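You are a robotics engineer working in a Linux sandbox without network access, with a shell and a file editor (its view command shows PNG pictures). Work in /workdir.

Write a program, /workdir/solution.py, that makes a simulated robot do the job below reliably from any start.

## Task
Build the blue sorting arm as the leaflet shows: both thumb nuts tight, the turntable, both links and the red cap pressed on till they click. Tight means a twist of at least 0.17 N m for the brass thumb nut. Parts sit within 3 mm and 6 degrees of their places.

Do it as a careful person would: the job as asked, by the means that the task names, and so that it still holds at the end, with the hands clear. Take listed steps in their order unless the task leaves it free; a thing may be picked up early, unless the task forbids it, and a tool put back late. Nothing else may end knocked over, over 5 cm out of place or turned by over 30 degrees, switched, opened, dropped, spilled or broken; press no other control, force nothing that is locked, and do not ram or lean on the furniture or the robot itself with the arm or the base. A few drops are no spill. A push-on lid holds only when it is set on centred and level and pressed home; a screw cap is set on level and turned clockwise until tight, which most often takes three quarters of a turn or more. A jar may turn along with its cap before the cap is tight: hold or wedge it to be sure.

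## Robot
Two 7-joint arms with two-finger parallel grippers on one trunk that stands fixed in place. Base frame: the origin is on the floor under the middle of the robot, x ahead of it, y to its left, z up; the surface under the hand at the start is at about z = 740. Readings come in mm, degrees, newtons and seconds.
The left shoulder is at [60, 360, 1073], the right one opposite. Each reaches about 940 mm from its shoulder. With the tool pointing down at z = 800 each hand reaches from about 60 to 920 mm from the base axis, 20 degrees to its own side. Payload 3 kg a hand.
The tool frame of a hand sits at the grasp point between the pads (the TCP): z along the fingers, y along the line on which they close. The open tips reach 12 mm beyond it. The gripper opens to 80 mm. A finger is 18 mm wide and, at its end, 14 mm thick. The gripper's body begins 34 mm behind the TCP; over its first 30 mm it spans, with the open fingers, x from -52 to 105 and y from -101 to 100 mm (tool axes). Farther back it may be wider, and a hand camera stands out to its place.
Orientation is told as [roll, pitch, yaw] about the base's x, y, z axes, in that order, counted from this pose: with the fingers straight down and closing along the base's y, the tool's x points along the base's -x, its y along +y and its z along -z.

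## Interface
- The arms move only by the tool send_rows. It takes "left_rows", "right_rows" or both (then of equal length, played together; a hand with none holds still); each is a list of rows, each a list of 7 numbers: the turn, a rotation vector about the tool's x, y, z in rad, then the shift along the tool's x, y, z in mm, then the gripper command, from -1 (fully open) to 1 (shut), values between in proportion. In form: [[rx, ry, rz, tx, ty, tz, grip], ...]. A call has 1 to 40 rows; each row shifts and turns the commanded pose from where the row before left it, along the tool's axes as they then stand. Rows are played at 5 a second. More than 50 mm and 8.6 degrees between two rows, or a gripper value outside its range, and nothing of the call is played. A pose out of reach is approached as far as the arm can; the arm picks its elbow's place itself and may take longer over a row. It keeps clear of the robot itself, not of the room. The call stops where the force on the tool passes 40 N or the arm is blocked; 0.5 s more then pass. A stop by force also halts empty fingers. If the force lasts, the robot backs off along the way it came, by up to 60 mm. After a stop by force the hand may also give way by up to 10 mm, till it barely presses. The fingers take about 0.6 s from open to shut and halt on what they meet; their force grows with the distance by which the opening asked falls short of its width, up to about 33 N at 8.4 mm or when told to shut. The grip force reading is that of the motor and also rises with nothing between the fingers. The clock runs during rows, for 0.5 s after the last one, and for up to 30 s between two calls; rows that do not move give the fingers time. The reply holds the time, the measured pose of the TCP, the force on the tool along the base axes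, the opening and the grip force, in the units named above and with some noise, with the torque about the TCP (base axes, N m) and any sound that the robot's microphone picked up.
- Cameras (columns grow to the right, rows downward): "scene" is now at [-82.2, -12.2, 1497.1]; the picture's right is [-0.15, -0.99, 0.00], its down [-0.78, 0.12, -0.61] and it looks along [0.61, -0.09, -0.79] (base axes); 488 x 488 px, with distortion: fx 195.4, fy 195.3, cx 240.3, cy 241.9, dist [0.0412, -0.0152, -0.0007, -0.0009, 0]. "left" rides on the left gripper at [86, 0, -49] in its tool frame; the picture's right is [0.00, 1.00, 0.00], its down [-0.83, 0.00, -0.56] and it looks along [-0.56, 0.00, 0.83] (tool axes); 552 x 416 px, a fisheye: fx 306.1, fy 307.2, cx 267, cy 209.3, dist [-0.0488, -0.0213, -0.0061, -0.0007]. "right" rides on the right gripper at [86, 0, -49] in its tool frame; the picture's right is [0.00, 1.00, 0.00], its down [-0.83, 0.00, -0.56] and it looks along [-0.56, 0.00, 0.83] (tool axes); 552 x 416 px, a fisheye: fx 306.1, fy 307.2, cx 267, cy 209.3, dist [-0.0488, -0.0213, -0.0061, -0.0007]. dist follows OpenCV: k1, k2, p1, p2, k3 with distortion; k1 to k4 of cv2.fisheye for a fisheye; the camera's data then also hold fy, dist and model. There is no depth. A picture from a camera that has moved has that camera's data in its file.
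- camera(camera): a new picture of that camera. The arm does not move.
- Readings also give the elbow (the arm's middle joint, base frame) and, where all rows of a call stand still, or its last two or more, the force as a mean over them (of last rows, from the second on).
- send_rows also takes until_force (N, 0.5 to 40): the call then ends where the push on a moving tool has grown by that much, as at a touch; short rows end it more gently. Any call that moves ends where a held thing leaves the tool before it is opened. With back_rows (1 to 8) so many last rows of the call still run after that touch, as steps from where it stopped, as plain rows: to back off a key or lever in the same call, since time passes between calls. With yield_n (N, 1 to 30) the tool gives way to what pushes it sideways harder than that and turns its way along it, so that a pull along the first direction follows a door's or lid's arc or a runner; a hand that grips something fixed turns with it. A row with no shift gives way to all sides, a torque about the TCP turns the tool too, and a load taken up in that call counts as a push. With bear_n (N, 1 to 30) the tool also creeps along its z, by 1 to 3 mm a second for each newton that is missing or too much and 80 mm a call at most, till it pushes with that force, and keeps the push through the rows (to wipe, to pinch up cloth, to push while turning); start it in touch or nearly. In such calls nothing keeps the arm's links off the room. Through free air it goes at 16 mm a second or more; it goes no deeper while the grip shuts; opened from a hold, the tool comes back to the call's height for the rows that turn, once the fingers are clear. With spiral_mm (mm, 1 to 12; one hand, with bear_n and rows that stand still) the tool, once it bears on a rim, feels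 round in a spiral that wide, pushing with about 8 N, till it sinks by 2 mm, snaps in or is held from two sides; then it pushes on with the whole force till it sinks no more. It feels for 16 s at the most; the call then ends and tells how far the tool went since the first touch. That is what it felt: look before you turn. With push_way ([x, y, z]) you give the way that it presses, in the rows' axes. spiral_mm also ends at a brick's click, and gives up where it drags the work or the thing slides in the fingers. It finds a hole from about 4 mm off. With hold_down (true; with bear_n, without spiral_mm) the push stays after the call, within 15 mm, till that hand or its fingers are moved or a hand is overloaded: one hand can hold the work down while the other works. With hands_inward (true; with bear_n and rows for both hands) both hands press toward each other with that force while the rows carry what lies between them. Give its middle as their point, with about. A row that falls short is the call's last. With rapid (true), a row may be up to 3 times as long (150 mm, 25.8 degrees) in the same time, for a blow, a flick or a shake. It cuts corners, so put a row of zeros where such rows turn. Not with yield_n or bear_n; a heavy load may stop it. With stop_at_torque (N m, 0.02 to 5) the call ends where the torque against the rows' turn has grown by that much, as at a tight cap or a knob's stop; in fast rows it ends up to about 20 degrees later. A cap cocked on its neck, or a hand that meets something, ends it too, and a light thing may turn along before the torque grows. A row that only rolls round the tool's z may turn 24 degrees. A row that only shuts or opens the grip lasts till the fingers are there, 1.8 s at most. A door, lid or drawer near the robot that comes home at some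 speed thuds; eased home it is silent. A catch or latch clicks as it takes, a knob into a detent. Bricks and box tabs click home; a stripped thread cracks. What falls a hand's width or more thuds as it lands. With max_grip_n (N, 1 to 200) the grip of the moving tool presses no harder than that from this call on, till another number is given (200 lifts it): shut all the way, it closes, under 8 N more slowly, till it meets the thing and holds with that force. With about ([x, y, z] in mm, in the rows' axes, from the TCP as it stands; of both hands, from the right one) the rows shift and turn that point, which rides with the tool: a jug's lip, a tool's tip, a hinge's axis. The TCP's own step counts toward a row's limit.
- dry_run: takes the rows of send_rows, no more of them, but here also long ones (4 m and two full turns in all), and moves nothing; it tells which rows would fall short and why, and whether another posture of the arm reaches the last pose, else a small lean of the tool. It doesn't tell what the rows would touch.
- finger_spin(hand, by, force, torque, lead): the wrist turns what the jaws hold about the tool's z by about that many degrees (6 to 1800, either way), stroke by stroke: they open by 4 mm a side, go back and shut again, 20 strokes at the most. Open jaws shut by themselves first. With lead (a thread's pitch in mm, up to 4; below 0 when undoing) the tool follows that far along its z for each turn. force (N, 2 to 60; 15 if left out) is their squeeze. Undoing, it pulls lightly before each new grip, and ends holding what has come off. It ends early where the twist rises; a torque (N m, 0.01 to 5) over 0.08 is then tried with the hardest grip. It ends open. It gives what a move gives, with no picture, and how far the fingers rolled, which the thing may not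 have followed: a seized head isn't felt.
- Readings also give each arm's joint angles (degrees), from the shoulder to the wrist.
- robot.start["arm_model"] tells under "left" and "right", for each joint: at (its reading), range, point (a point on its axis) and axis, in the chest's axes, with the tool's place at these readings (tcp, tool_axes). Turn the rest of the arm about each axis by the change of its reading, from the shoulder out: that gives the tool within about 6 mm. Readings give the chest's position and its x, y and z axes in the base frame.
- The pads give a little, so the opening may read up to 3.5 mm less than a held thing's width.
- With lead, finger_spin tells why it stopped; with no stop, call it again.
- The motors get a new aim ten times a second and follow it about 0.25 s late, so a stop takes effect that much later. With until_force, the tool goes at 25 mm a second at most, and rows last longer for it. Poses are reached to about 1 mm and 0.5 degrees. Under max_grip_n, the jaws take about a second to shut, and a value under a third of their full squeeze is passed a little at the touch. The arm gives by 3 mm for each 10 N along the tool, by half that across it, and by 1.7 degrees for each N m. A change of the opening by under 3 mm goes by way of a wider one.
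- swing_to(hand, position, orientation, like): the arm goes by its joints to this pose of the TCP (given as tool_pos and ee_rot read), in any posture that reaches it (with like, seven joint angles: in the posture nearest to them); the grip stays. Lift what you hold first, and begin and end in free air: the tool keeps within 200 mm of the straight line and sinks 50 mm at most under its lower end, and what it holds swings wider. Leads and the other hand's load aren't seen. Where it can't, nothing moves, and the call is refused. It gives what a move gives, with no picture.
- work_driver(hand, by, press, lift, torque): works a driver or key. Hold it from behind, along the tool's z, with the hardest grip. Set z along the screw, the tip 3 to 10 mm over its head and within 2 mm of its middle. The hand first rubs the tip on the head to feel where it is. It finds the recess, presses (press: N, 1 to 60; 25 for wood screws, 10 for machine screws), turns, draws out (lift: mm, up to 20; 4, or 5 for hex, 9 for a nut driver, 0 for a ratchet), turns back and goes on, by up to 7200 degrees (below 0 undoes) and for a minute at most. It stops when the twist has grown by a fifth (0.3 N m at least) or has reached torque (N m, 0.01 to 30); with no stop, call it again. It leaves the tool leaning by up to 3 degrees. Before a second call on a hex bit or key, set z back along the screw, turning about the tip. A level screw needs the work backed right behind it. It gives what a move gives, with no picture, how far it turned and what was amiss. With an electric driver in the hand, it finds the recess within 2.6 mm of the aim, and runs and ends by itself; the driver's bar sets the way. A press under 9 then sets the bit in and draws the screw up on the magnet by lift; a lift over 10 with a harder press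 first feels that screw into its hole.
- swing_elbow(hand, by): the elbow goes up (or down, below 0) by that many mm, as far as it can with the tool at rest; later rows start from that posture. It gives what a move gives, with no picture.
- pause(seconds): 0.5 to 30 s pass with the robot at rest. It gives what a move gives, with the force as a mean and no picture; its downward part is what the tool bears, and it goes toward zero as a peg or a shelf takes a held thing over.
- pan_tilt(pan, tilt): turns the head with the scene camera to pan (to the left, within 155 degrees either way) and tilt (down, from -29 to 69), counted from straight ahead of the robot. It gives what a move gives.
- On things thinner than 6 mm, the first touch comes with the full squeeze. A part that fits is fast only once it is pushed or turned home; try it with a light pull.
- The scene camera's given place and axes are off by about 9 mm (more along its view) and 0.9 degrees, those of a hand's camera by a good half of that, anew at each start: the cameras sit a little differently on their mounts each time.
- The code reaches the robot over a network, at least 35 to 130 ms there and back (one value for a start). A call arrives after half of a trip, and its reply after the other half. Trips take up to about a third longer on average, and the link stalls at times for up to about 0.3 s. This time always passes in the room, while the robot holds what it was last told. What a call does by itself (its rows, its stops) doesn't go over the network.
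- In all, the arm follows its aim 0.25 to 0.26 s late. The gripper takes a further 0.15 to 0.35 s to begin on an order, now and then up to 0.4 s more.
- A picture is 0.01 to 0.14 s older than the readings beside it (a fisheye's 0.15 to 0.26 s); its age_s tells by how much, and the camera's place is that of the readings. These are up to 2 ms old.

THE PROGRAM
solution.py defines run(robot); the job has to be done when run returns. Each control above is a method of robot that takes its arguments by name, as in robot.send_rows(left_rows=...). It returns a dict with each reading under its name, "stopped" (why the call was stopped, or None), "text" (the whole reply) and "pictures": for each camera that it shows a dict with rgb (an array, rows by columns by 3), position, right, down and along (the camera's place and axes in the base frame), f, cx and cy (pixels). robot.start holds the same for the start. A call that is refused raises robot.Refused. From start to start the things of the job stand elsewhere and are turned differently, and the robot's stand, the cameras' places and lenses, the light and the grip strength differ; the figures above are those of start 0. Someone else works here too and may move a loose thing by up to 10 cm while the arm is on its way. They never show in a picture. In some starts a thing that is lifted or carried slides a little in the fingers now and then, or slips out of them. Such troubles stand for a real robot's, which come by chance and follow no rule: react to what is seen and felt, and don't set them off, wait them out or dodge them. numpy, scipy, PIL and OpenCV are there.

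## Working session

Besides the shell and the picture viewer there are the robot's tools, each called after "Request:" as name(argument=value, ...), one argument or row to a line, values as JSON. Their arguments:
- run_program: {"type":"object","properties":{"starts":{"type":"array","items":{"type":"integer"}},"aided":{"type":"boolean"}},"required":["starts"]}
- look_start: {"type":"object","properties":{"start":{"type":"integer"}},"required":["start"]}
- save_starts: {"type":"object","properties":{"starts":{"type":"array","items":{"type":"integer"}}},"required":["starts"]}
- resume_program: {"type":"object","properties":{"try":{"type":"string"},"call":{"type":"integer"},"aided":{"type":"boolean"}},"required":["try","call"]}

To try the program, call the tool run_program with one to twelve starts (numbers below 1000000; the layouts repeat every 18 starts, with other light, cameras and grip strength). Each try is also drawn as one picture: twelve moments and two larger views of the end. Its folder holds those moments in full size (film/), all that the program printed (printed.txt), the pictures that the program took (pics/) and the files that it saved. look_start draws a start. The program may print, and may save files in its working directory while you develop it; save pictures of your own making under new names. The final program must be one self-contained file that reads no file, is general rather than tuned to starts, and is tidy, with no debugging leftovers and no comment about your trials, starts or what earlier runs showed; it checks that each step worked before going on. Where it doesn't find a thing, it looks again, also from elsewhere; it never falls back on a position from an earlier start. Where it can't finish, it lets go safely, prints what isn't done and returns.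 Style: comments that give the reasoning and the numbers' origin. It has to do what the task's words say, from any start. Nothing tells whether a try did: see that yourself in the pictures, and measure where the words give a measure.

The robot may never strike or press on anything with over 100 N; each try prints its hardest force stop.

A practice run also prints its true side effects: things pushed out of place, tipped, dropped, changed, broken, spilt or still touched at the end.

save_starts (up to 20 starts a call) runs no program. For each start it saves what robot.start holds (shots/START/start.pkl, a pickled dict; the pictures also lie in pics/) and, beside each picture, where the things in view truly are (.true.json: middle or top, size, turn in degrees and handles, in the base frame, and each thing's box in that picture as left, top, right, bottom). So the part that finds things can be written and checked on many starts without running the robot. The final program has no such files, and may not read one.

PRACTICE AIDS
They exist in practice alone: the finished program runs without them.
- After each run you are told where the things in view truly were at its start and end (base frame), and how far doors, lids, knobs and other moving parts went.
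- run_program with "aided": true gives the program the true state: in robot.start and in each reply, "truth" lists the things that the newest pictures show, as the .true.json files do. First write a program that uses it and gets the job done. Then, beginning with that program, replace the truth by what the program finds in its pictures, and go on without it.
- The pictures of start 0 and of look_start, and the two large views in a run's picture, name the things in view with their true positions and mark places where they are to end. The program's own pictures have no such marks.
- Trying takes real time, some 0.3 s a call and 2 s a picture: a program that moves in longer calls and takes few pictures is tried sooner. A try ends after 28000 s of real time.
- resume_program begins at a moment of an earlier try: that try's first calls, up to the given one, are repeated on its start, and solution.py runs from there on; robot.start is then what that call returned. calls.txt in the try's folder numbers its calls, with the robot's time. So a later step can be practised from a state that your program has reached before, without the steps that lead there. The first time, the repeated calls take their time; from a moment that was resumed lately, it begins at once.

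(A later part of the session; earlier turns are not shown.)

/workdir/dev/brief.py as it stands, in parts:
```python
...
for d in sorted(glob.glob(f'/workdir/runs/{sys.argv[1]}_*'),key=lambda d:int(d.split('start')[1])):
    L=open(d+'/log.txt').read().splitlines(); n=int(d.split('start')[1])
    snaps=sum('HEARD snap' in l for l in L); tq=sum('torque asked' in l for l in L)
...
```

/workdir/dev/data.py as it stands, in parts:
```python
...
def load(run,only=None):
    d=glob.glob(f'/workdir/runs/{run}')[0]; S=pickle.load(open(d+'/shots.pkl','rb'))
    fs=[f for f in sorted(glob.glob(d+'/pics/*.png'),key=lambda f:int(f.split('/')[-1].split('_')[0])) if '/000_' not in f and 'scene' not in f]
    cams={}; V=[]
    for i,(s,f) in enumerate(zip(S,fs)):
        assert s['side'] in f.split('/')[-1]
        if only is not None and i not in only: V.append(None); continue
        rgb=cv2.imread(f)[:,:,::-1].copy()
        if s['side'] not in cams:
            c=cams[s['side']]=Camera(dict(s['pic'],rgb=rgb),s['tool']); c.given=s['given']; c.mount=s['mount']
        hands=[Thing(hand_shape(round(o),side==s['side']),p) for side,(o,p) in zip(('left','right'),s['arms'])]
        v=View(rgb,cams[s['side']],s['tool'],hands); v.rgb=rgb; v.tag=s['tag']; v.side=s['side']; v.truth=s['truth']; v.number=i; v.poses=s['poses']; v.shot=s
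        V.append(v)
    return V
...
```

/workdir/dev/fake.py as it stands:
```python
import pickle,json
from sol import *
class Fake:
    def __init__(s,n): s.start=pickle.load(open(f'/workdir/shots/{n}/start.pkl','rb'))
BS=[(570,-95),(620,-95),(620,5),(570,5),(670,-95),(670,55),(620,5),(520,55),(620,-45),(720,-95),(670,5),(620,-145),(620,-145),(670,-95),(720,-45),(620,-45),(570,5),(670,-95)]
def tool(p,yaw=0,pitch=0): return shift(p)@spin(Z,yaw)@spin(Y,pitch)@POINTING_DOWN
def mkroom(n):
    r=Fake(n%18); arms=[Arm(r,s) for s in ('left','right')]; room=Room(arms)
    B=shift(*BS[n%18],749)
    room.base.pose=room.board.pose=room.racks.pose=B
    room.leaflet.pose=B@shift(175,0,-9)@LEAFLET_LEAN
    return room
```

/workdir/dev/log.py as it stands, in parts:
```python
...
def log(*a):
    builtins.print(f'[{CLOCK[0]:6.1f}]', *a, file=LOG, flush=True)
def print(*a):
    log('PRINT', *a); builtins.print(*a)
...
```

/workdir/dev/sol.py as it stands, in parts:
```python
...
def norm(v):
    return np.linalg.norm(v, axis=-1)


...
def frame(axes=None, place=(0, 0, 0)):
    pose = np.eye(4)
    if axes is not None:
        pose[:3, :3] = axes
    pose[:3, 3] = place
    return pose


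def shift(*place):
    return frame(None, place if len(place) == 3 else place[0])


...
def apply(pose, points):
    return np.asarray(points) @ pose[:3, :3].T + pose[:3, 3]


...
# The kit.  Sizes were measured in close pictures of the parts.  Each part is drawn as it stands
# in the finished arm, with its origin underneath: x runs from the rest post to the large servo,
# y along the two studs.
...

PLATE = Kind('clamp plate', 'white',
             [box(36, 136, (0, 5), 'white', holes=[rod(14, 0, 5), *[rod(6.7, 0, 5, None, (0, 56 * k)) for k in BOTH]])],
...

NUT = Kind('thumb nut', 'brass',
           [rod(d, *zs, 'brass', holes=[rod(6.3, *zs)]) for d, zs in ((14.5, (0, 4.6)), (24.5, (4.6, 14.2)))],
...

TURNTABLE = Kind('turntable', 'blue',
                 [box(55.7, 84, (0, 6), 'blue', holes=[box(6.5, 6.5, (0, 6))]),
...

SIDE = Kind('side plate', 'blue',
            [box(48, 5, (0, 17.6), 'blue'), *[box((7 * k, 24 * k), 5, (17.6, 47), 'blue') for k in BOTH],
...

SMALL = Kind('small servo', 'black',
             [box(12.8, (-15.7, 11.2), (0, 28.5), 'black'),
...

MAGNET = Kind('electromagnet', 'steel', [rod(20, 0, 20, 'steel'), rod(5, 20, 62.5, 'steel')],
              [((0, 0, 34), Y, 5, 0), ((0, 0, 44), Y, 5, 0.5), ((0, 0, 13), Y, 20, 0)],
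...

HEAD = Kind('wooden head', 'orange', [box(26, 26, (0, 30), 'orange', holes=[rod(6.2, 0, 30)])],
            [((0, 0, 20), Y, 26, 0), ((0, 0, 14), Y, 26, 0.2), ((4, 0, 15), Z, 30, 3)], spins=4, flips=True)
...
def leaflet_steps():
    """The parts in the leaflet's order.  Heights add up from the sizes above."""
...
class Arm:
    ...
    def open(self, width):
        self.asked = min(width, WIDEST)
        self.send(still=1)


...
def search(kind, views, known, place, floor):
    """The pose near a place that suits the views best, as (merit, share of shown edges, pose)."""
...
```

View /workdir/v/a.png

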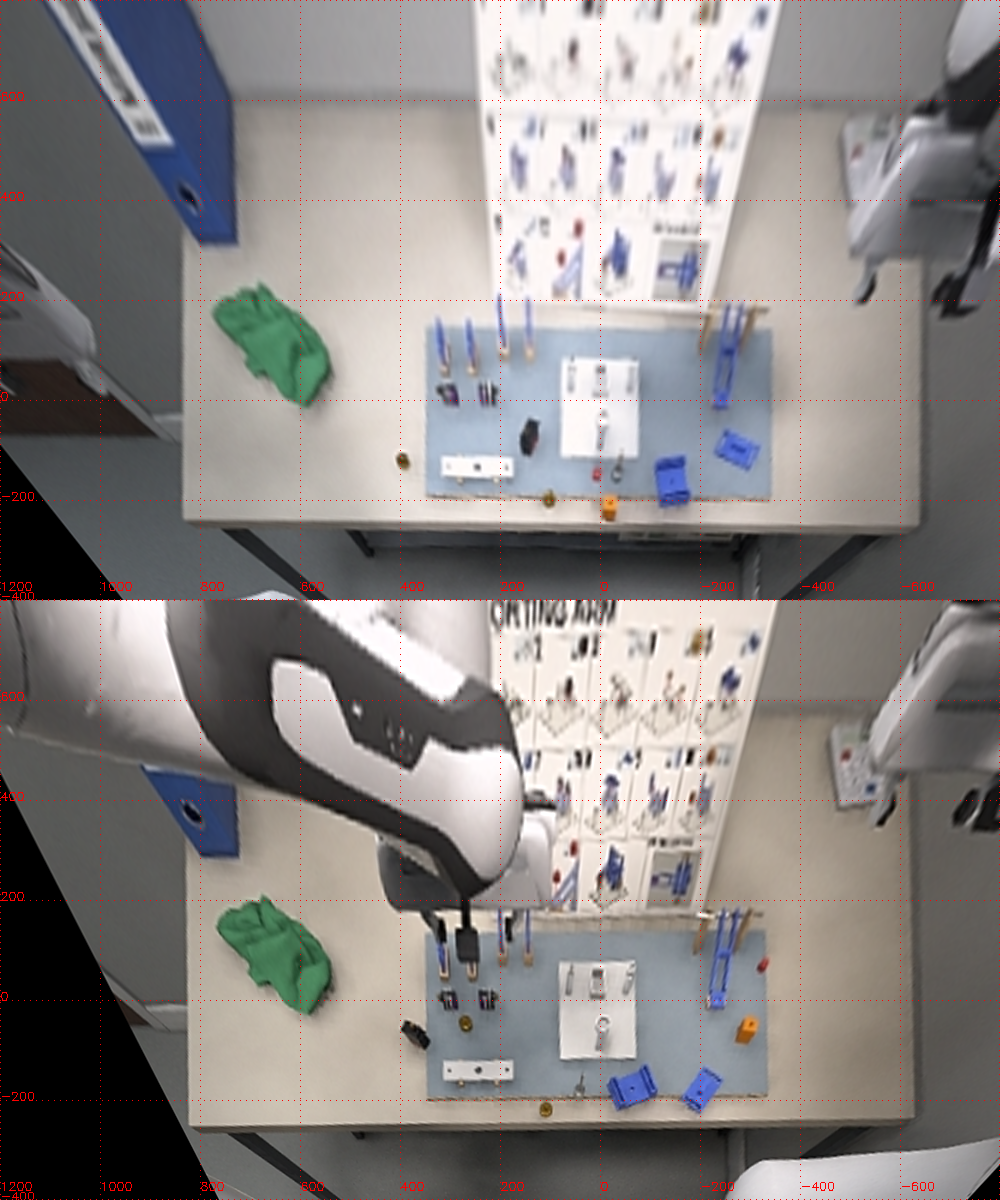

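```bash
cd /workdir/dev; cat > s1.py <<'E'
from data import *
import re,collections
W={'large servo': 'large servo', 'clamp plate': 'clamp', 'thumb nut': 'nut', 'turntable': 'turntable', 'side plate': 'side', 'small servo': 'small', 'bridge': 'bridge', 'link': 'link', 'electromagnet': 'electro', 'wooden head': 'head', 'forearm': 'forearm', 'red cap': 'cap'}
P={p.name:p for p in leaflet_steps()}; R=collections.defaultdict(list)
for d in sorted(glob.glob('/workdir/runs/019_*')+glob.glob('/workdir/runs/020_*')):
    S=pickle.load(open(d+'/shots.pkl','rb')); cur=None; home=None; seen=set()
    for l in open(d+'/log.txt'):
        if '==' in l: cur=P[l.split('== ')[1].strip()]; home=None
        m=re.search(r'seat at \[(.*?)\]',l)
        if m: v=np.array(m.group(1).split(),float); home=frame(Rotation.from_euler('xyz',v[3:],degrees=True).as_matrix(),v[:3])
        m=re.search(r'verify v(\d+) (\w+) (\S+)',l)
        if m and home is not None and cur.name not in seen:
            seen.add(cur.name); s=S[int(m.group(1))]; s2=S[min(int(m.group(1))+1,len(S)-1)]; B=s['poses'][0]
            nom=apply(B@shift(0,0,cur.thread)@cur.place,cur.shape.middle); ts=[t for t in s['truth'] if W[cur.kind.name] in t['name']]
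            if not ts: continue
            t=np.array(min(ts,key=lambda t:norm(nom-t['centre']))['centre']); meas=s2['poses'][4+list(P).index(cur.name)]
            if norm(nom-t)<8: R[cur.name].append(np.r_[nom-t,apply(home,cur.shape.middle)-t,apply(meas,cur.shape.middle)-t if meas is not None else [np.nan]*3,float(m.group(3))])
np.set_printoptions(precision=1)
for k,v in R.items():
    v=np.array(v); print(f'{k:18s}{len(v):2d} nominal',v[:,:3].mean(0),v[:,:3].std(0),'mates',v[:,3:6].mean(0),v[:,3:6].std(0),'seen',np.nanmean(v[:,6:9],0),np.nanstd(v[:,6:9],0),'share %.2f %.2f'%(v[:,9].min(),v[:,9].mean()))
E
python3 s1.py | sed 's/  */ /g'
```

```text
large servo 10 nominal [-0.2 0. -0.7] [0.1 0.3 0.2] mates [-0.2 0. -0.7] [0.1 0.3 0.3] seen [ 0. -0.2 -1.1] [0.3 0.8 0.5] share 0.67 0.73
clamp plate 9 nominal [-0.2 -0.1 -1. ] [0.6 0.5 0.3] mates [-0.2 -0.1 -1. ] [0.6 0.5 0.3] seen [-0.1 -0.1 -0.7] [0.3 0.3 0.4] share 0.69 0.81
left thumb nut 8 nominal [-0.3 -0.3 -0.5] [0.1 0.6 0.3] mates [-0.3 -0.3 -0.5] [0.1 0.6 0.3] seen [-0.6 -0.1 0.1] [0.2 0.4 0.3] share 0.81 0.83
right thumb nut 7 nominal [-0.3 0.1 -0.6] [0.1 0.4 0.3] mates [-0.3 0.1 -0.6] [0.1 0.4 0.3] seen [-0.3 0.2 -0.3] [0.4 0.4 0.4] share 0.83 0.86
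turntable 7 nominal [-0.1 0.3 -0.7] [0.4 0.4 0.4] mates [-0. 0.4 -1. ] [0.4 0.6 0.4] seen [ 0.2 0.3 -0.2] [0.4 0.3 0.3] share 0.78 0.80
right side plate 7 nominal [-0.6 -0.2 -1. ] [0.4 0.5 0.3] mates [-0.1 0.1 -0.6] [0.5 0.6 0.2] seen [-0.1 -0. -1.2] [0.6 0.5 1.1] share 0.64 0.70
left side plate 7 nominal [-0.1 -0. -1. ] [0.9 0.4 0.3] mates [ 0.2 0.2 -0.6] [0.7 0.4 0.4] seen [ 0.2 0.1 -1.2] [0.4 0.4 0.7] share 0.66 0.70
right small servo 7 nominal [-1.1 0.3 -0.5] [0.8 0.7 0.4] mates [-0.2 0.4 -0.2] [0.7 0.8 0.8] seen [0. 0. 0.5] [0.4 0.2 0.5] share 0.74 0.79
left small servo 6 nominal [-0.2 0. -0.5] [0.9 0.4 0.3] mates [-0.1 0.2 -0.2] [0.3 0.4 0.5] seen [-0. 0.1 0.2] [0.2 0.4 0.3] share 0.76 0.79
bridge 6 nominal [-0.4 -0.1 -1.3] [0.4 0.6 0.3] mates [ 0.2 0. -1. ] [0.3 0.5 0.5] seen [ 0.2 0. -0.4] [0.2 0.5 0.6] share 0.77 0.83
right link 6 nominal [-0.8 2. -0.2] [1. 0.8 0.6] mates [0.3 1.9 0.9] [0.8 1.1 0.7] seen [-0. 0.1 0.3] [0.3 0.4 0.9] share 0.75 0.83
left link 4 nominal [ 0.1 -1.2 -0.7] [0.3 0.4 0.1] mates [ 0.6 -1. 0.1] [0.4 0.4 0.1] seen [-0.2 0.2 -0.4] [0.1 0.3 0.2] share 0.80 0.84
electromagnet 4 nominal [-0.2 -0.2 -1.6] [0.4 0.4 0.2] mates [-0.1 -0.2 -1.6] [0.4 0.4 0.2] seen [ 0.6 0.1 -0.5] [0.3 0.2 0.8] share 0.74 0.78
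wooden head 4 nominal [ 0.2 0.2 -0.8] [0.7 0.4 0.2] mates [0.2 0. 0.2] [0.5 0.6 0.8] seen [ 0.2 -0.1 0. ] [0.2 0.1 0. ] share 0.83 0.85
forearm 4 nominal [-0.5 -0.2 -0.2] [0.4 0.4 0.2] mates [-0. -0.4 0.7] [0.1 0.4 0.8] seen [-0.2 0. 0.3] [0.7 0.4 0.1] share 0.71 0.74
red cap 4 nominal [-0.1 0. -3. ] [0.8 0.3 0.2] mates [ 0.3 0.2 -2. ] [0.9 0.7 0.7] seen [ 1.2 -0.4 -1.7] [0.7 0.9 0.6] share 0.79 0.88
```

```bash
cd /workdir && wc -l src/*.py && cat build.sh && cat src/10_geometry.py src/20_kit.py
```

```text
   276 src/10_geometry.py
   255 src/20_kit.py
   214 src/30_arm.py
   143 src/40_room.py
   232 src/50_camera.py
   160 src/55_find.py
   274 src/60_eyes.py
   119 src/70_grips.py
    95 src/75_plan.py
   213 src/80_job.py
  1981 total
#!/bin/sh
# ./build.sh [extra dev files]  -> solution.py (and dev/sol.py for offline use)
cd /workdir
python3 - "$@" <<'P'
import glob,sys
body='\n\n\n'.join(open(f).read().strip('\n') for f in sorted(glob.glob('src/*.py')))+'\n'
open('dev/sol.py','w').write(body)
open('solution.py','w').write(body+''.join('\n\n'+open(f).read() for f in sys.argv[1:]))
P
python3 -m py_compile solution.py
"""Build the blue sorting arm as its leaflet shows.

The hand cameras are first calibrated on the kit's base.  Then each part, in the leaflet's order,
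is found and measured by fitting its model to the pictures, carried with a grip that is clear at
both ends, felt into its place, and looked at again.  A part that lies the wrong way up is first
set down the right way; one that slid, fell or did not go home is found and fitted anew.

Lengths are in mm, angles in degrees, forces in N.  A pose is a 4 x 4 matrix in the base frame.
"""
import functools
import itertools
import math

import cv2
import numpy as np
from scipy.spatial import ConvexHull, cKDTree
from scipy.spatial.transform import Rotation


class Trouble(Exception):
    """An attempt has failed; after a fresh look another may succeed."""


# --------------------------------------------------------------------------------------------
# Poses
# --------------------------------------------------------------------------------------------

X, Y, Z = np.eye(3)
SAME = np.eye(4)


def norm(v):
    return np.linalg.norm(v, axis=-1)


def unit(v):
    v = np.asarray(v, float)
    return v / (norm(v)[..., None] + 1e-12)


def angle(a, b):
    return np.degrees(np.arccos(np.clip((unit(a) * unit(b)).sum(-1), -1, 1)))


def bearing(v):
    return np.degrees(np.arctan2(v[..., 1], v[..., 0]))


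def frame(axes=None, place=(0, 0, 0)):
    pose = np.eye(4)
    if axes is not None:
        pose[:3, :3] = axes
    pose[:3, 3] = place
    return pose


def shift(*place):
    return frame(None, place if len(place) == 3 else place[0])


def spin(axis, degrees, about=(0, 0, 0)):
    axes = Rotation.from_rotvec(unit(axis) * math.radians(degrees)).as_matrix()
    return frame(axes, about - axes @ about)


def align(a, b, about=(0, 0, 0)):
    """The smallest turn that takes direction a to b."""
    axis = np.cross(unit(a), unit(b))
    if norm(axis) < 1e-6:
        axis = np.cross(a, X if abs(unit(a)[0]) < 0.9 else Y)
    return spin(axis, angle(a, b), about)


def inv(pose):
    return frame(pose[:3, :3].T, -pose[:3, :3].T @ pose[:3, 3])


def apply(pose, points):
    return np.asarray(points) @ pose[:3, :3].T + pose[:3, 3]


def moved(poses, points):
    """Points under many poses at once."""
    return points @ poses[..., :3, :3].swapaxes(-1, -2) + poses[..., None, :3, 3]


def twist(v):
    """Pose from a shift and a rotation vector (rad); untwist is the reverse."""
    return frame(Rotation.from_rotvec(v[3:]).as_matrix(), v[:3])


def untwist(pose):
    return np.r_[pose[:3, 3], Rotation.from_matrix(pose[:3, :3]).as_rotvec()]


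def apart(a, b, point=(0, 0, 0)):
    """Distance (of a point that rides with them) and angle between two poses."""
    cosine = (np.trace(a[:3, :3].T @ b[:3, :3]) - 1) / 2
    return norm(apply(a, point) - apply(b, point)), math.degrees(math.acos(np.clip(cosine, -1, 1)))


def between(a, b, step, turn=8.0):
    """Poses on the straight way from a to b, without a, at most step mm and turn degrees apart."""
    way = untwist(inv(a) @ b)
    count = max(1, math.ceil(max(norm(way[:3]) / step, math.degrees(norm(way[3:])) / turn)))
    return [a @ twist(way * k / count) for k in range(1, count + 1)]


# --------------------------------------------------------------------------------------------
# Shapes: unions of convex prisms with holes
# --------------------------------------------------------------------------------------------

class Solid:
    """A convex body between two outlines.  Paint only adds edges and colour to a face."""

    def __init__(self, low, high, colour=None, holes=(), smooth=False, paint=False):
        self.low, self.high, self.colour = low, high, colour
        self.holes, self.smooth, self.paint = holes, smooth, paint
        self.corners = np.vstack([low, high])
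        end = np.cross(low[1] - low[0], low[2] - low[1])
        normals = unit(np.vstack([np.cross(np.roll(low, -1, 0) - low, high - low), end, end]))
        on = np.vstack([low, low[:1], high[:1]])
        normals *= np.sign(((on - self.corners.mean(0)) * normals).sum(1))[:, None]
        self.planes = np.c_[normals, (normals * on).sum(1)]

    def edges(self, step):
        """Points along the edges, each with the edge's direction."""
        found = [np.zeros((0, 6))]
        if self.smooth:
            for ring in (self.low, self.high):
                middle = ring.mean(0)
                u, v = ring[0] - middle, ring[len(ring) // 4] - middle
                count = max(8, round(2 * math.pi * norm(u) / step))
                a = (np.arange(count)[:, None] + 0.5) * 2 * math.pi / count
                found.append(np.c_[middle + u * np.cos(a) + v * np.sin(a),
                                   unit(v * np.cos(a) - u * np.sin(a))])
            return np.vstack(found)
        ends = np.vstack([np.roll(self.low, -1, 0), np.roll(self.high, -1, 0), self.high])
        for a, b in zip(np.vstack([self.low, self.high, self.low]), ends):
            count = max(round(norm(b - a) / step), int(norm(b - a) > 2.2))
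            along = (np.arange(count)[:, None] + 0.5) / max(count, 1)
            found.append(np.c_[a + (b - a) * along, np.tile(unit(b - a), (count, 1))])
        return np.vstack(found)

    def outline(self):
        """Corners, with points between them on long edges, which a fisheye bends."""
        return np.vstack([self.corners, self.edges(15.0)[:, :3]])

    def skin(self, step):
        """Points on all faces and edges."""
        def spread(a, b):
            count = math.ceil(np.max(norm(b - a)) / step) + 1
            return np.linspace(a, b, count).reshape(-1, 3)

        rims = [spread(ring, np.roll(ring, -1, 0)) for ring in (self.low, self.high)]
        return np.vstack([spread(*rims)] + [spread(rim, rim.mean(0) + 0 * rim) for rim in rims])


def prism(outline, start, end, axis='z', colour=None, **more):
    """An outline drawn out along an axis: (x, y) along z, (x, z) along y."""
    order = {'z': [0, 1, 2], 'y': [0, 2, 1]}[axis]
    low, high = (np.c_[outline, np.full(len(outline), float(h))][:, order] for h in (start, end))
    return Solid(low, high, colour, **more)


def box(xs, ys, zs, colour=None, **more):
    """Each extent is a pair of limits, or a width about zero."""
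    (x0, x1), (y0, y1), zs = (sorted(v) if np.ndim(v) else (-v / 2, v / 2) for v in (xs, ys, zs))
    return prism([(x0, y0), (x1, y0), (x1, y1), (x0, y1)], *zs, 'z', colour, **more)


def rod(diameter, start, end, colour=None, at=(0, 0), axis='z', **more):
    a = np.linspace(0, 2 * math.pi, 24 if diameter > 12 else 12, endpoint=False)
    ring = np.c_[np.cos(a), np.sin(a)] * diameter / 2 + at
    return prism(ring, start, end, axis, colour, smooth=True, **more)


def around(middle, width):
    return middle - width / 2, middle + width / 2


def thin(points, cell):
    """One point of each cell of a grid."""
    return points[np.unique(np.round(points / cell).astype(int), axis=0, return_index=True)[1]]


class Shape:
    """Solids together, with what the cameras and the collision tests need of them.

    step: the spacing of points on its edges.  contrast: the slope, in grey levels a pixel, from
    which an edge counts in full; grain makes slopes of up to 3.
    """

    def __init__(self, solids, step=2.0, contrast=10):
        self.solids, self.step, self.contrast = solids, step, contrast
        self.bodies = [s for s in solids if not s.paint]
        self.holes = [(i, hole) for i, body in enumerate(self.bodies) for hole in body.holes]
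        every = self.bodies + [hole for _, hole in self.holes]
        self.planes = np.vstack([s.planes for s in every])
        self.first = np.cumsum([0] + [len(s.planes) for s in every])[:-1]
        self.sign = np.where(np.arange(len(self.planes)) < sum(len(s.planes) for s in self.bodies), 1, -1)
        self.corners = np.vstack([s.corners for s in self.bodies])
        self.low, self.high = self.corners.min(0), self.corners.max(0)
        self.middle = (self.low + self.high) / 2
        self.radius = norm(self.corners - self.middle).max()

    def inside(self, points):
        within = np.maximum.reduceat(points @ self.planes[:, :3].T - self.planes[:, 3], self.first, 1) < 1e-6
        for j, (i, _) in enumerate(self.holes, len(self.bodies)):
            within[:, i] &= ~within[:, j]
        return within[:, :len(self.bodies)].any(1)

    def hides(self, points, eye, slack=0.2):
        """Which points the shape hides from the eye; slack keeps it from hiding its own skin."""
        gap = self.planes[:, 3] - slack * self.sign - points @ self.planes[:, :3].T
        rate = (eye - points) @ self.planes[:, :3].T + 1e-9
        cut = gap / rate
        enter = np.maximum(np.maximum.reduceat(np.where(rate < 0, cut, -1e9), self.first, 1), 0)
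        leave = np.minimum(np.minimum.reduceat(np.where(rate > 0, cut, 1e9), self.first, 1), 1)
        hit = enter < leave
        for j, (i, _) in enumerate(self.holes, len(self.bodies)):
            hit[:, i] &= (enter[:, j] > enter[:, i]) | (leave[:, j] < leave[:, i])
        return hit[:, :len(self.bodies)].any(1)

    def edges(self):
        """True edges only: a small ring round a seam between flush solids lies just half inside."""
        found = []
        a = np.arange(24)[:, None] * math.pi / 12 + 0.1
        for solid in self.solids + [hole for _, hole in self.holes]:
            edge = solid.edges(self.step)
            u = unit(np.cross(edge[:, 3:], (0.31, 0.53, 0.79)))[:, None]
            ring = edge[:, None, :3] + 0.45 * (u * np.cos(a) + np.cross(edge[:, None, 3:], u) * np.sin(a))
            count = self.inside(ring.reshape(-1, 3)).reshape(-1, 24).sum(1)
            found.append(edge[solid.paint | ((count % 24 > 0) & (abs(count - 12) > 1))])
        return np.vstack(found)

    def shafts(self):
        """Points along the axes of the round bodies, with direction and radius."""
        found = [np.zeros((0, 7))]
        for body in self.bodies:
            if body.smooth:
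                a, b = body.low.mean(0), body.high.mean(0)
                count = max(1, round(norm(b - a) / self.step))
                points = a + (b - a) * (np.arange(count)[:, None] + 0.5) / count
                found.append(np.c_[points, np.tile([*unit(b - a), norm(body.low[0] - a)], (count, 1))])
        return np.vstack(found)

    def lines(self, eye):
        """The edges, and the outlines of the round bodies as seen from the eye."""
        middle, axis, radius = self.shafts[:, :3], self.shafts[:, 3:6], self.shafts[:, 6:]
        out = eye - middle
        out -= axis * (out * axis).sum(1, keepdims=True)
        near = np.minimum(radius / (norm(out)[:, None] + 1e-9), 1)
        side = np.cross(axis, unit(out)) * np.sqrt(1 - near ** 2)
        return np.vstack([self.edges] + [np.c_[middle + radius * (unit(out) * near + k * side), axis]
                                         for k in (1, -1)])

    def aspects(self):
        """Directions all round the shape; for each, 64 of the lines seen from there, and their full count."""
        k = np.arange(200) + 0.5
        ways = np.c_[np.sqrt(1 - (k / 100 - 1) ** 2)[:, None] * np.c_[np.cos(2.4 * k), np.sin(2.4 * k)], k / 100 - 1]
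        seen = [lines[~self.hides(lines[:, :3], eye)]
                for eye in self.middle + ways * (200 + self.radius) for lines in [self.lines(eye)]]
        return (ways, np.array([s[np.linspace(0, len(s) - 1, 64).astype(int)] for s in seen]),
                np.array([len(s) for s in seen]))

    def cloud(self):
        """Points on the surface, dense along the edges, for collision tests.  Slabs add edges only."""
        faces = [thin(s.skin(3.0), 5.0) for s in self.bodies if np.sort(np.ptp(s.corners, axis=0))[1] < 100]
        edges = [s.edges(2.5)[:, :3] for s in self.bodies]
        return thin(np.vstack([self.corners] + edges + faces), 1.6)
# --------------------------------------------------------------------------------------------
# The kit.  Sizes were measured in close pictures of the parts.  Each part is drawn as it stands
# in the finished arm, with its origin underneath: x runs from the rest post to the large servo,
# y along the two studs.
# --------------------------------------------------------------------------------------------

TABLE = 740.0   # from the task
MAT = 9.0       # thickness of the board on which the kit is laid out
BOTH = (1, -1)

BASE = Shape([box((-130, 60), 150, (0, 8), 'white'),
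              box(around(10, 48.7), 28.6, (8, 21), 'white', holes=[box(around(10, 41), 21.4, (8, 21))]),
              *[rod(13.8, 8, 44, 'white', (0, 56 * k)) for k in BOTH],
              *[rod(6, 44, 60, 'steel', (0, 56 * k)) for k in BOTH],
              rod(11.8, 8, 55, 'white', (-110, 0)),
              rod(27, 55, 65.5, 'white', (-110, 0), holes=[rod(21, 59, 65.5, None, (-110, 0))])], 3.0)


def slotted_rack(x, y, size, slot):
    return box(around(x, size[0]), around(y, size[1]), (0, size[2]), 'wood',
               holes=[box(around(x, slot[0]), around(y, slot[1]), (0, size[2]))])


# The board and its racks, about the place where the base stands on it.
BOARD = Shape([box((-200, 130), 680, (-MAT, 0), 'board')], 10.0)
RACKS = Shape([*[slotted_rack(60, y, (59.5, 16.3, 11.6), (50.7, 7.7)) for y in (300, 245)],
               *[slotted_rack(75, y, (29.2, 17.2, 19.7), (20.8, 8.6)) for y in (185, 135)],
               *[box(around(-155, 50), around(235 + 35 * k, 7.7), (0, 8), 'wood') for k in BOTH],
               box(around(-20, 21.5), around(-235, 36), (0, 8), 'wood'),
               *[box(around(90, 21.5), around(-235 + 38 * k, 8), (0, 65), 'wood',
                     holes=[box(around(90, 8), around(-235 + 38 * k, 8), (58, 65))]) for k in BOTH]], 3.0)

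# The leaflet, about the middle of its foot; it leans back by 30 degrees.
LEAFLET = Shape([box((0, 3), 424, (0, 340), 'white')], 10.0)
LEAFLET_LEAN = spin(Y, 30)


class Kind:
    """A kind of part.

    spins: into how many equal steps its symmetry about z divides a turn (12 stands for round).
    flips: whether it is the same upside down.
    holds: where the pads can take it: (point, closing axis, width, cost).
    """

    def __init__(self, name, colour, solids, holds, spins=1, flips=False, **looks):
        self.name, self.colour, self.holds = name, colour, holds
        self.shape, self.round = Shape(solids, **looks), spins == 12
        overs = [SAME, spin(Y, 180, self.shape.middle)] if flips else [SAME]
        self.alike = np.array([over @ spin(Z, 360 * k / spins) for over in overs for k in range(spins)])

    def centre(self):
        """Centre of gravity; steel weighs about six times as much as the plastics."""
        mass = [ConvexHull(s.corners).volume * (6 if s.colour == 'steel' else 1) for s in self.shape.bodies]
        return np.average([s.corners.mean(0) for s in self.shape.bodies], axis=0, weights=mass)

    def rests(self):
        """The poses in which the part lies still on the plane z = 0, the upright one first."""
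        found = []
        planes = ConvexHull(self.shape.corners).equations
        for down in planes[np.argsort(planes[:, 2]), :3]:
            if self.round:
                down = np.array([math.hypot(*down[:2]), 0, down[2]])
            if any(angle(self.alike[:, :3, :3] @ down, -pose[2, :3]).min() < 12 for pose in found):
                continue
            pose = self.grounded(align(down, -Z))
            if self.footing(pose) > 0.1 * apply(pose, self.centre)[2]:
                found.append(pose)
        return found

    def lies(self):
        """The poses in which it may be found, and their lean: at rest, or propped on an edge, at any yaw."""
        most = min(54, 900 / self.shape.radius)   # the board's edge props a small part more steeply
        leans = [(0, 0), *itertools.product(np.linspace(0, most, round(most / 18) + 1)[1:], range(0, 360, 60))]
        poses = [self.grounded(spin(spin(Z, toward)[:3, 0], lean) @ rest)
                 for rest in self.rests for lean, toward in leans]
        yaws = np.array([spin(Z, yaw) for yaw in range(0, 360, 10)])
        return ((yaws[:, None] @ np.array(poses)).reshape(-1, 4, 4),
                np.tile([lean for lean, _ in leans], len(yaws) * len(self.rests)))

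    def marrow(self):
        """Points inside the solids that have the part's main colour."""
        points = np.random.default_rng(0).uniform(self.shape.low, self.shape.high, (4000, 3))
        return points[Shape([s for s in self.shape.bodies if s.colour == self.colour]).inside(points)][:24]

    def grounded(self, pose):
        """The pose moved so that the centre of gravity is over the origin and the part touches z = 0."""
        centre = apply(pose, self.centre)
        return shift(-centre[0], -centre[1], -apply(pose, self.shape.corners)[:, 2].min()) @ pose

    def footing(self, pose):
        """How far the centre of gravity lies within the footprint of a grounded pose."""
        corners = apply(pose, self.shape.corners)
        feet = corners[corners[:, 2] < 0.5, :2]
        return -ConvexHull(np.vstack([feet + d for d in 0.01 * np.eye(3, 2)])).equations[:, 2].max()

    def steepness(self, pose):
        """By how many degrees the part's axis is off upright."""
        return angle(self.alike[:, :3, 2] @ pose[:3, :3].T, Z).min()

    def rolled(self, pose):
        """A round part's pose, turned about its axis so that its y is level, as in its rests."""
        return pose @ spin(Z, bearing(-pose[2, :3])) if self.round else pose

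    def levelled(self, pose):
        """The pose tipped about the centre of gravity to the nearest rest."""
        pose = self.rolled(pose)
        downs = np.array([pose[:3, :3] @ same[:3, :3] @ -rest[2, :3] for rest in self.rests for same in self.alike])
        return align(downs[downs[:, 2].argmin()], -Z, apply(pose, self.centre)) @ pose

    def nearest(self, pose, to):
        """Of the poses that put the part just where pose does, the one most like another."""
        options = pose @ self.alike
        best = options[np.argmax((options[:, :3, :3] * to[:3, :3]).sum((1, 2)))]
        if self.round:
            turn = best[:3, :3].T @ to[:3, :3]
            best = best @ spin(Z, math.degrees(math.atan2(turn[1, 0] - turn[0, 1], turn[0, 0] + turn[1, 1])))
        return best


SERVO = Kind('large servo', 'black',
             [box((-10, 30), 20, (0, 36), 'black'), box((-17, 37), 20, (27, 29.5), 'black'),
              rod(11, 36, 41, 'black'), box(6, 6, (41, 47.5), 'brass'),
              *[box((-8, 28), (10 * k, 10.3 * k), (2, 12), 'red', paint=True) for k in BOTH]],
             [((10, 0, 28), Y, 20, 0), ((10, 0, 18), Y, 20, 0.5), ((10, 0, 14), X, 40, 1),
              ((10, 0, 28.2), X, 54, 1), ((19, 0, 18), Z, 36, 2)])

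PLATE = Kind('clamp plate', 'white',
             [box(36, 136, (0, 5), 'white', holes=[rod(14, 0, 5), *[rod(6.7, 0, 5, None, (0, 56 * k)) for k in BOTH]])],
             [((0, 0, 2.5), X, 36, 0), ((0, 20.5, 2.5), X, 36, 0.5), ((0, 40, 2.5), X, 36, 1.5),
              ((8, 25, 2.5), Z, 5, 3)], spins=2, flips=True, step=3.0)

NUT = Kind('thumb nut', 'brass',
           [rod(d, *zs, 'brass', holes=[rod(6.3, *zs)]) for d, zs in ((14.5, (0, 4.6)), (24.5, (4.6, 14.2)))],
           [((0, 0, 9.4), Y, 24.5, 0), ((0, 0, 7), Z, 14.2, 3)], spins=12)

TURNTABLE = Kind('turntable', 'blue',
                 [box(55.7, 84, (0, 6), 'blue', holes=[box(6.5, 6.5, (0, 6))]),
                  *[box(55.7, around(32 * k, 12.5), (6, 20), 'blue', holes=[box(49, around(32 * k, 5.8), (6, 20))])
                    for k in BOTH]],
                 [((0, 0, 3), X, 56, 0), ((0, 32, 10), X, 56, 3), ((0, 32, 15), Y, 12.8, 3),
                  ((18, 0, 3), Z, 6, 4)], spins=2, step=3.0)

SIDE = Kind('side plate', 'blue',
            [box(48, 5, (0, 17.6), 'blue'), *[box((7 * k, 24 * k), 5, (17.6, 47), 'blue') for k in BOTH],
             *[box((7 * k, 17.8 * k), 5, (47, 57.5), 'blue') for k in BOTH]],
            [((0, 0, 38), X, 48, 0), ((0, 0, 28), X, 48, 0.3), ((15.5, 0, 40), Y, 5, 1.5)], spins=2)

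SMALL = Kind('small servo', 'black',
             [box(12.8, (-15.7, 11.2), (0, 28.5), 'black'),
              *[box((6.4 * k, 11.3 * k), (2.9 * j, 5.4 * j), (0, 28.5), 'white') for k in BOTH for j in BOTH],
              rod(11.5, 11.2, 15.3, 'black', (0, 22), 'y'), box(5.7, (15.3, 20.7), around(22, 5.7), 'brass')],
             [((0, -11.5, 20), X, 13, 0), ((0, -11.5, 12), X, 13, 0.5), ((0, 2.5, 22), Y, 36.8, 1.5),
              ((0, 0, 14), X, 23, 2), ((0, -3, 14.3), Z, 28.8, 2)])

BRIDGE = Kind('bridge', 'blue',
              [box(48, 79, (0, 5), 'blue', holes=[box(37, around(32 * k, 6), (0, 5)) for k in BOTH]),
               box(10, 30, (5, 17), 'blue')],
              [((0, 0, 12), X, 10, 0), ((0, 0, 12), Y, 30, 0.5), ((0, 0, 2.5), X, 48, 1.5),
               ((15, 0, 2.5), Z, 5, 4)], spins=2, step=3.0)

# The link is pressed on at its hole, so a grip costs the more the farther it is from there.
# It looks the same from both sides, but keeps facing the way it was laid out.
LINK = Kind('link', 'blue',
            [box(18, 6, (0, 71), 'blue', holes=[prism([(-3.4, 5.6), (3.4, 5.6), (3.4, 12.4), (-3.4, 12.4)], -3, 3, 'y')]),
             *[prism([(2.7 * k, 71), (9 * k, 71), (9 * k, 84), (5.7 * k, 84)], -3, 3, 'y', 'blue') for k in BOTH]],
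            [*[((0, 0, z), Y, 6, z / 20 - 2) for z in (46, 52, 60)],
             *[((0, 0, z), X, 18, z / 12) for z in (12, 24, 36, 48, 60)]])

MAGNET = Kind('electromagnet', 'steel', [rod(20, 0, 20, 'steel'), rod(5, 20, 62.5, 'steel')],
              [((0, 0, 34), Y, 5, 0), ((0, 0, 44), Y, 5, 0.5), ((0, 0, 13), Y, 20, 0)],
              spins=12)

HEAD = Kind('wooden head', 'orange', [box(26, 26, (0, 30), 'orange', holes=[rod(6.2, 0, 30)])],
            [((0, 0, 20), Y, 26, 0), ((0, 0, 14), Y, 26, 0.2), ((4, 0, 15), Z, 30, 3)], spins=4, flips=True)

FOREARM = Kind('forearm', 'blue',
               [box(30, 28, (0, 4.5), 'blue', holes=[rod(6.5, 0, 4.5)]), box((60, 70), 20, (24.5, 32), 'blue'),
                *[prism([(15, 0), (117, 46), (117, 59), (15, 10)], 10 * k, 14 * k, 'y', 'blue') for k in BOTH],
                rod(4.5, -62, 62, 'steel', (109.7, 52), 'y')],
               [((65, 0, 28.5), Y, 28, 0), ((80, 0, 36), Y, 28, 0.5), ((48, 0, 20.5), Y, 28, 1)], step=3.0)

# The gloss on the cap's dome must not pass for the hole in its underside, hence the high contrast.
CAP = Kind('red cap', 'red', [rod(15.7, 0, 12.7, 'red', holes=[rod(5.5, 0, 10)])],
           [((0, 0, 7), Y, 16, 0), ((0, 0, 6.5), Z, 13.4, 3)], spins=12, contrast=26)


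class Thing:
    """A shape at a pose; the pose is None while it is not known."""

    def __init__(self, shape, pose=None):
        self.shape, self.pose = shape, pose

    @property
    def middle(self):
        return apply(self.pose, self.shape.middle)

    @property
    def bottom(self):
        return apply(self.pose, self.shape.corners)[:, 2].min()

    @property
    def marks(self):
        """A few points spread over its edges."""
        return apply(self.pose, thin(self.shape.edges[:, :3], self.shape.radius / 3))


class Part(Thing):
    """One part and how it is fitted.

    place: its pose on the base; rack: its pose on the board as the kit is laid out, if it has one.
    way, lead: the direction in which it goes home, and for how far it is guided on that way.
    mates: the parts that decide where it goes, since they have some play on the base.
    thread: how much of the way it has to be screwed.
    """

    def __init__(self, kind, place, lead, mates=(), rack=None, way=-Z, clicks=False, side=0, thread=0):
        super().__init__(kind.shape)
        self.kind, self.place, self.lead, self.mates = kind, place, lead, mates
        self.rack, self.way, self.clicks, self.thread = rack, way, clicks, thread
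        self.name = ('', 'left ', 'right ')[side] + kind.name
        self.fitted = False     # it sits in its place
        self.last_seen = None   # where to look first when its pose is not known
        self.missing = False    # it has been sought in vain

    def lose(self, place=None):
        self.last_seen = self.middle if place is None else place
        self.pose, self.fitted, self.missing = None, False, False


def leaflet_steps():
    """The parts in the leaflet's order.  Heights add up from the sizes above."""
    def facing(k):
        return spin(Z, 0 if k > 0 else 180)

    servo = Part(SERVO, shift(0, 0, 8), 13)
    plate = Part(PLATE, shift(0, 0, 44), 17, rack=shift(-155, 235, 8))
    nuts = [Part(NUT, shift(0, 56 * k, 49), 12, side=k, thread=6) for k in BOTH]
    turntable = Part(TURNTABLE, shift(0, 0, 50), 6, [servo], clicks=True)
    sides = [Part(SIDE, shift(0, 32 * k, 56), 14, [turntable], shift(60, y, 0), side=k)
             for k, y in ((-1, 245), (1, 300))]
    smalls = [Part(SMALL, shift(0, 32 * k, 74) @ facing(k), 40, [side], shift(-20, y, 0) @ facing(k), side=k)
              for k, y, side in zip((-1, 1), (215, 290), sides)]
    bridge = Part(BRIDGE, shift(0, 0, 103), 11, sides)
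    links = [Part(LINK, shift(0, 50.5 * k, 87), 6, [small], shift(75, y, 0), -k * Y, True, k)
             for k, y, small in zip((-1, 1), (135, 185), smalls)]
    magnet = Part(MAGNET, shift(-110, 0, 59), 7)
    head = Part(HEAD, shift(-110, 0, 79), 43, [magnet])
    forearm = Part(FOREARM, shift(-110, 0, 109), 13, [magnet], shift(-20, -235, 8))
    cap = Part(CAP, shift(-110, 0, 113.5), 9, [magnet], clicks=True)
    return [servo, plate, *nuts, turntable, *sides, *smalls, bridge, *links, magnet, head, forearm, cap]
```

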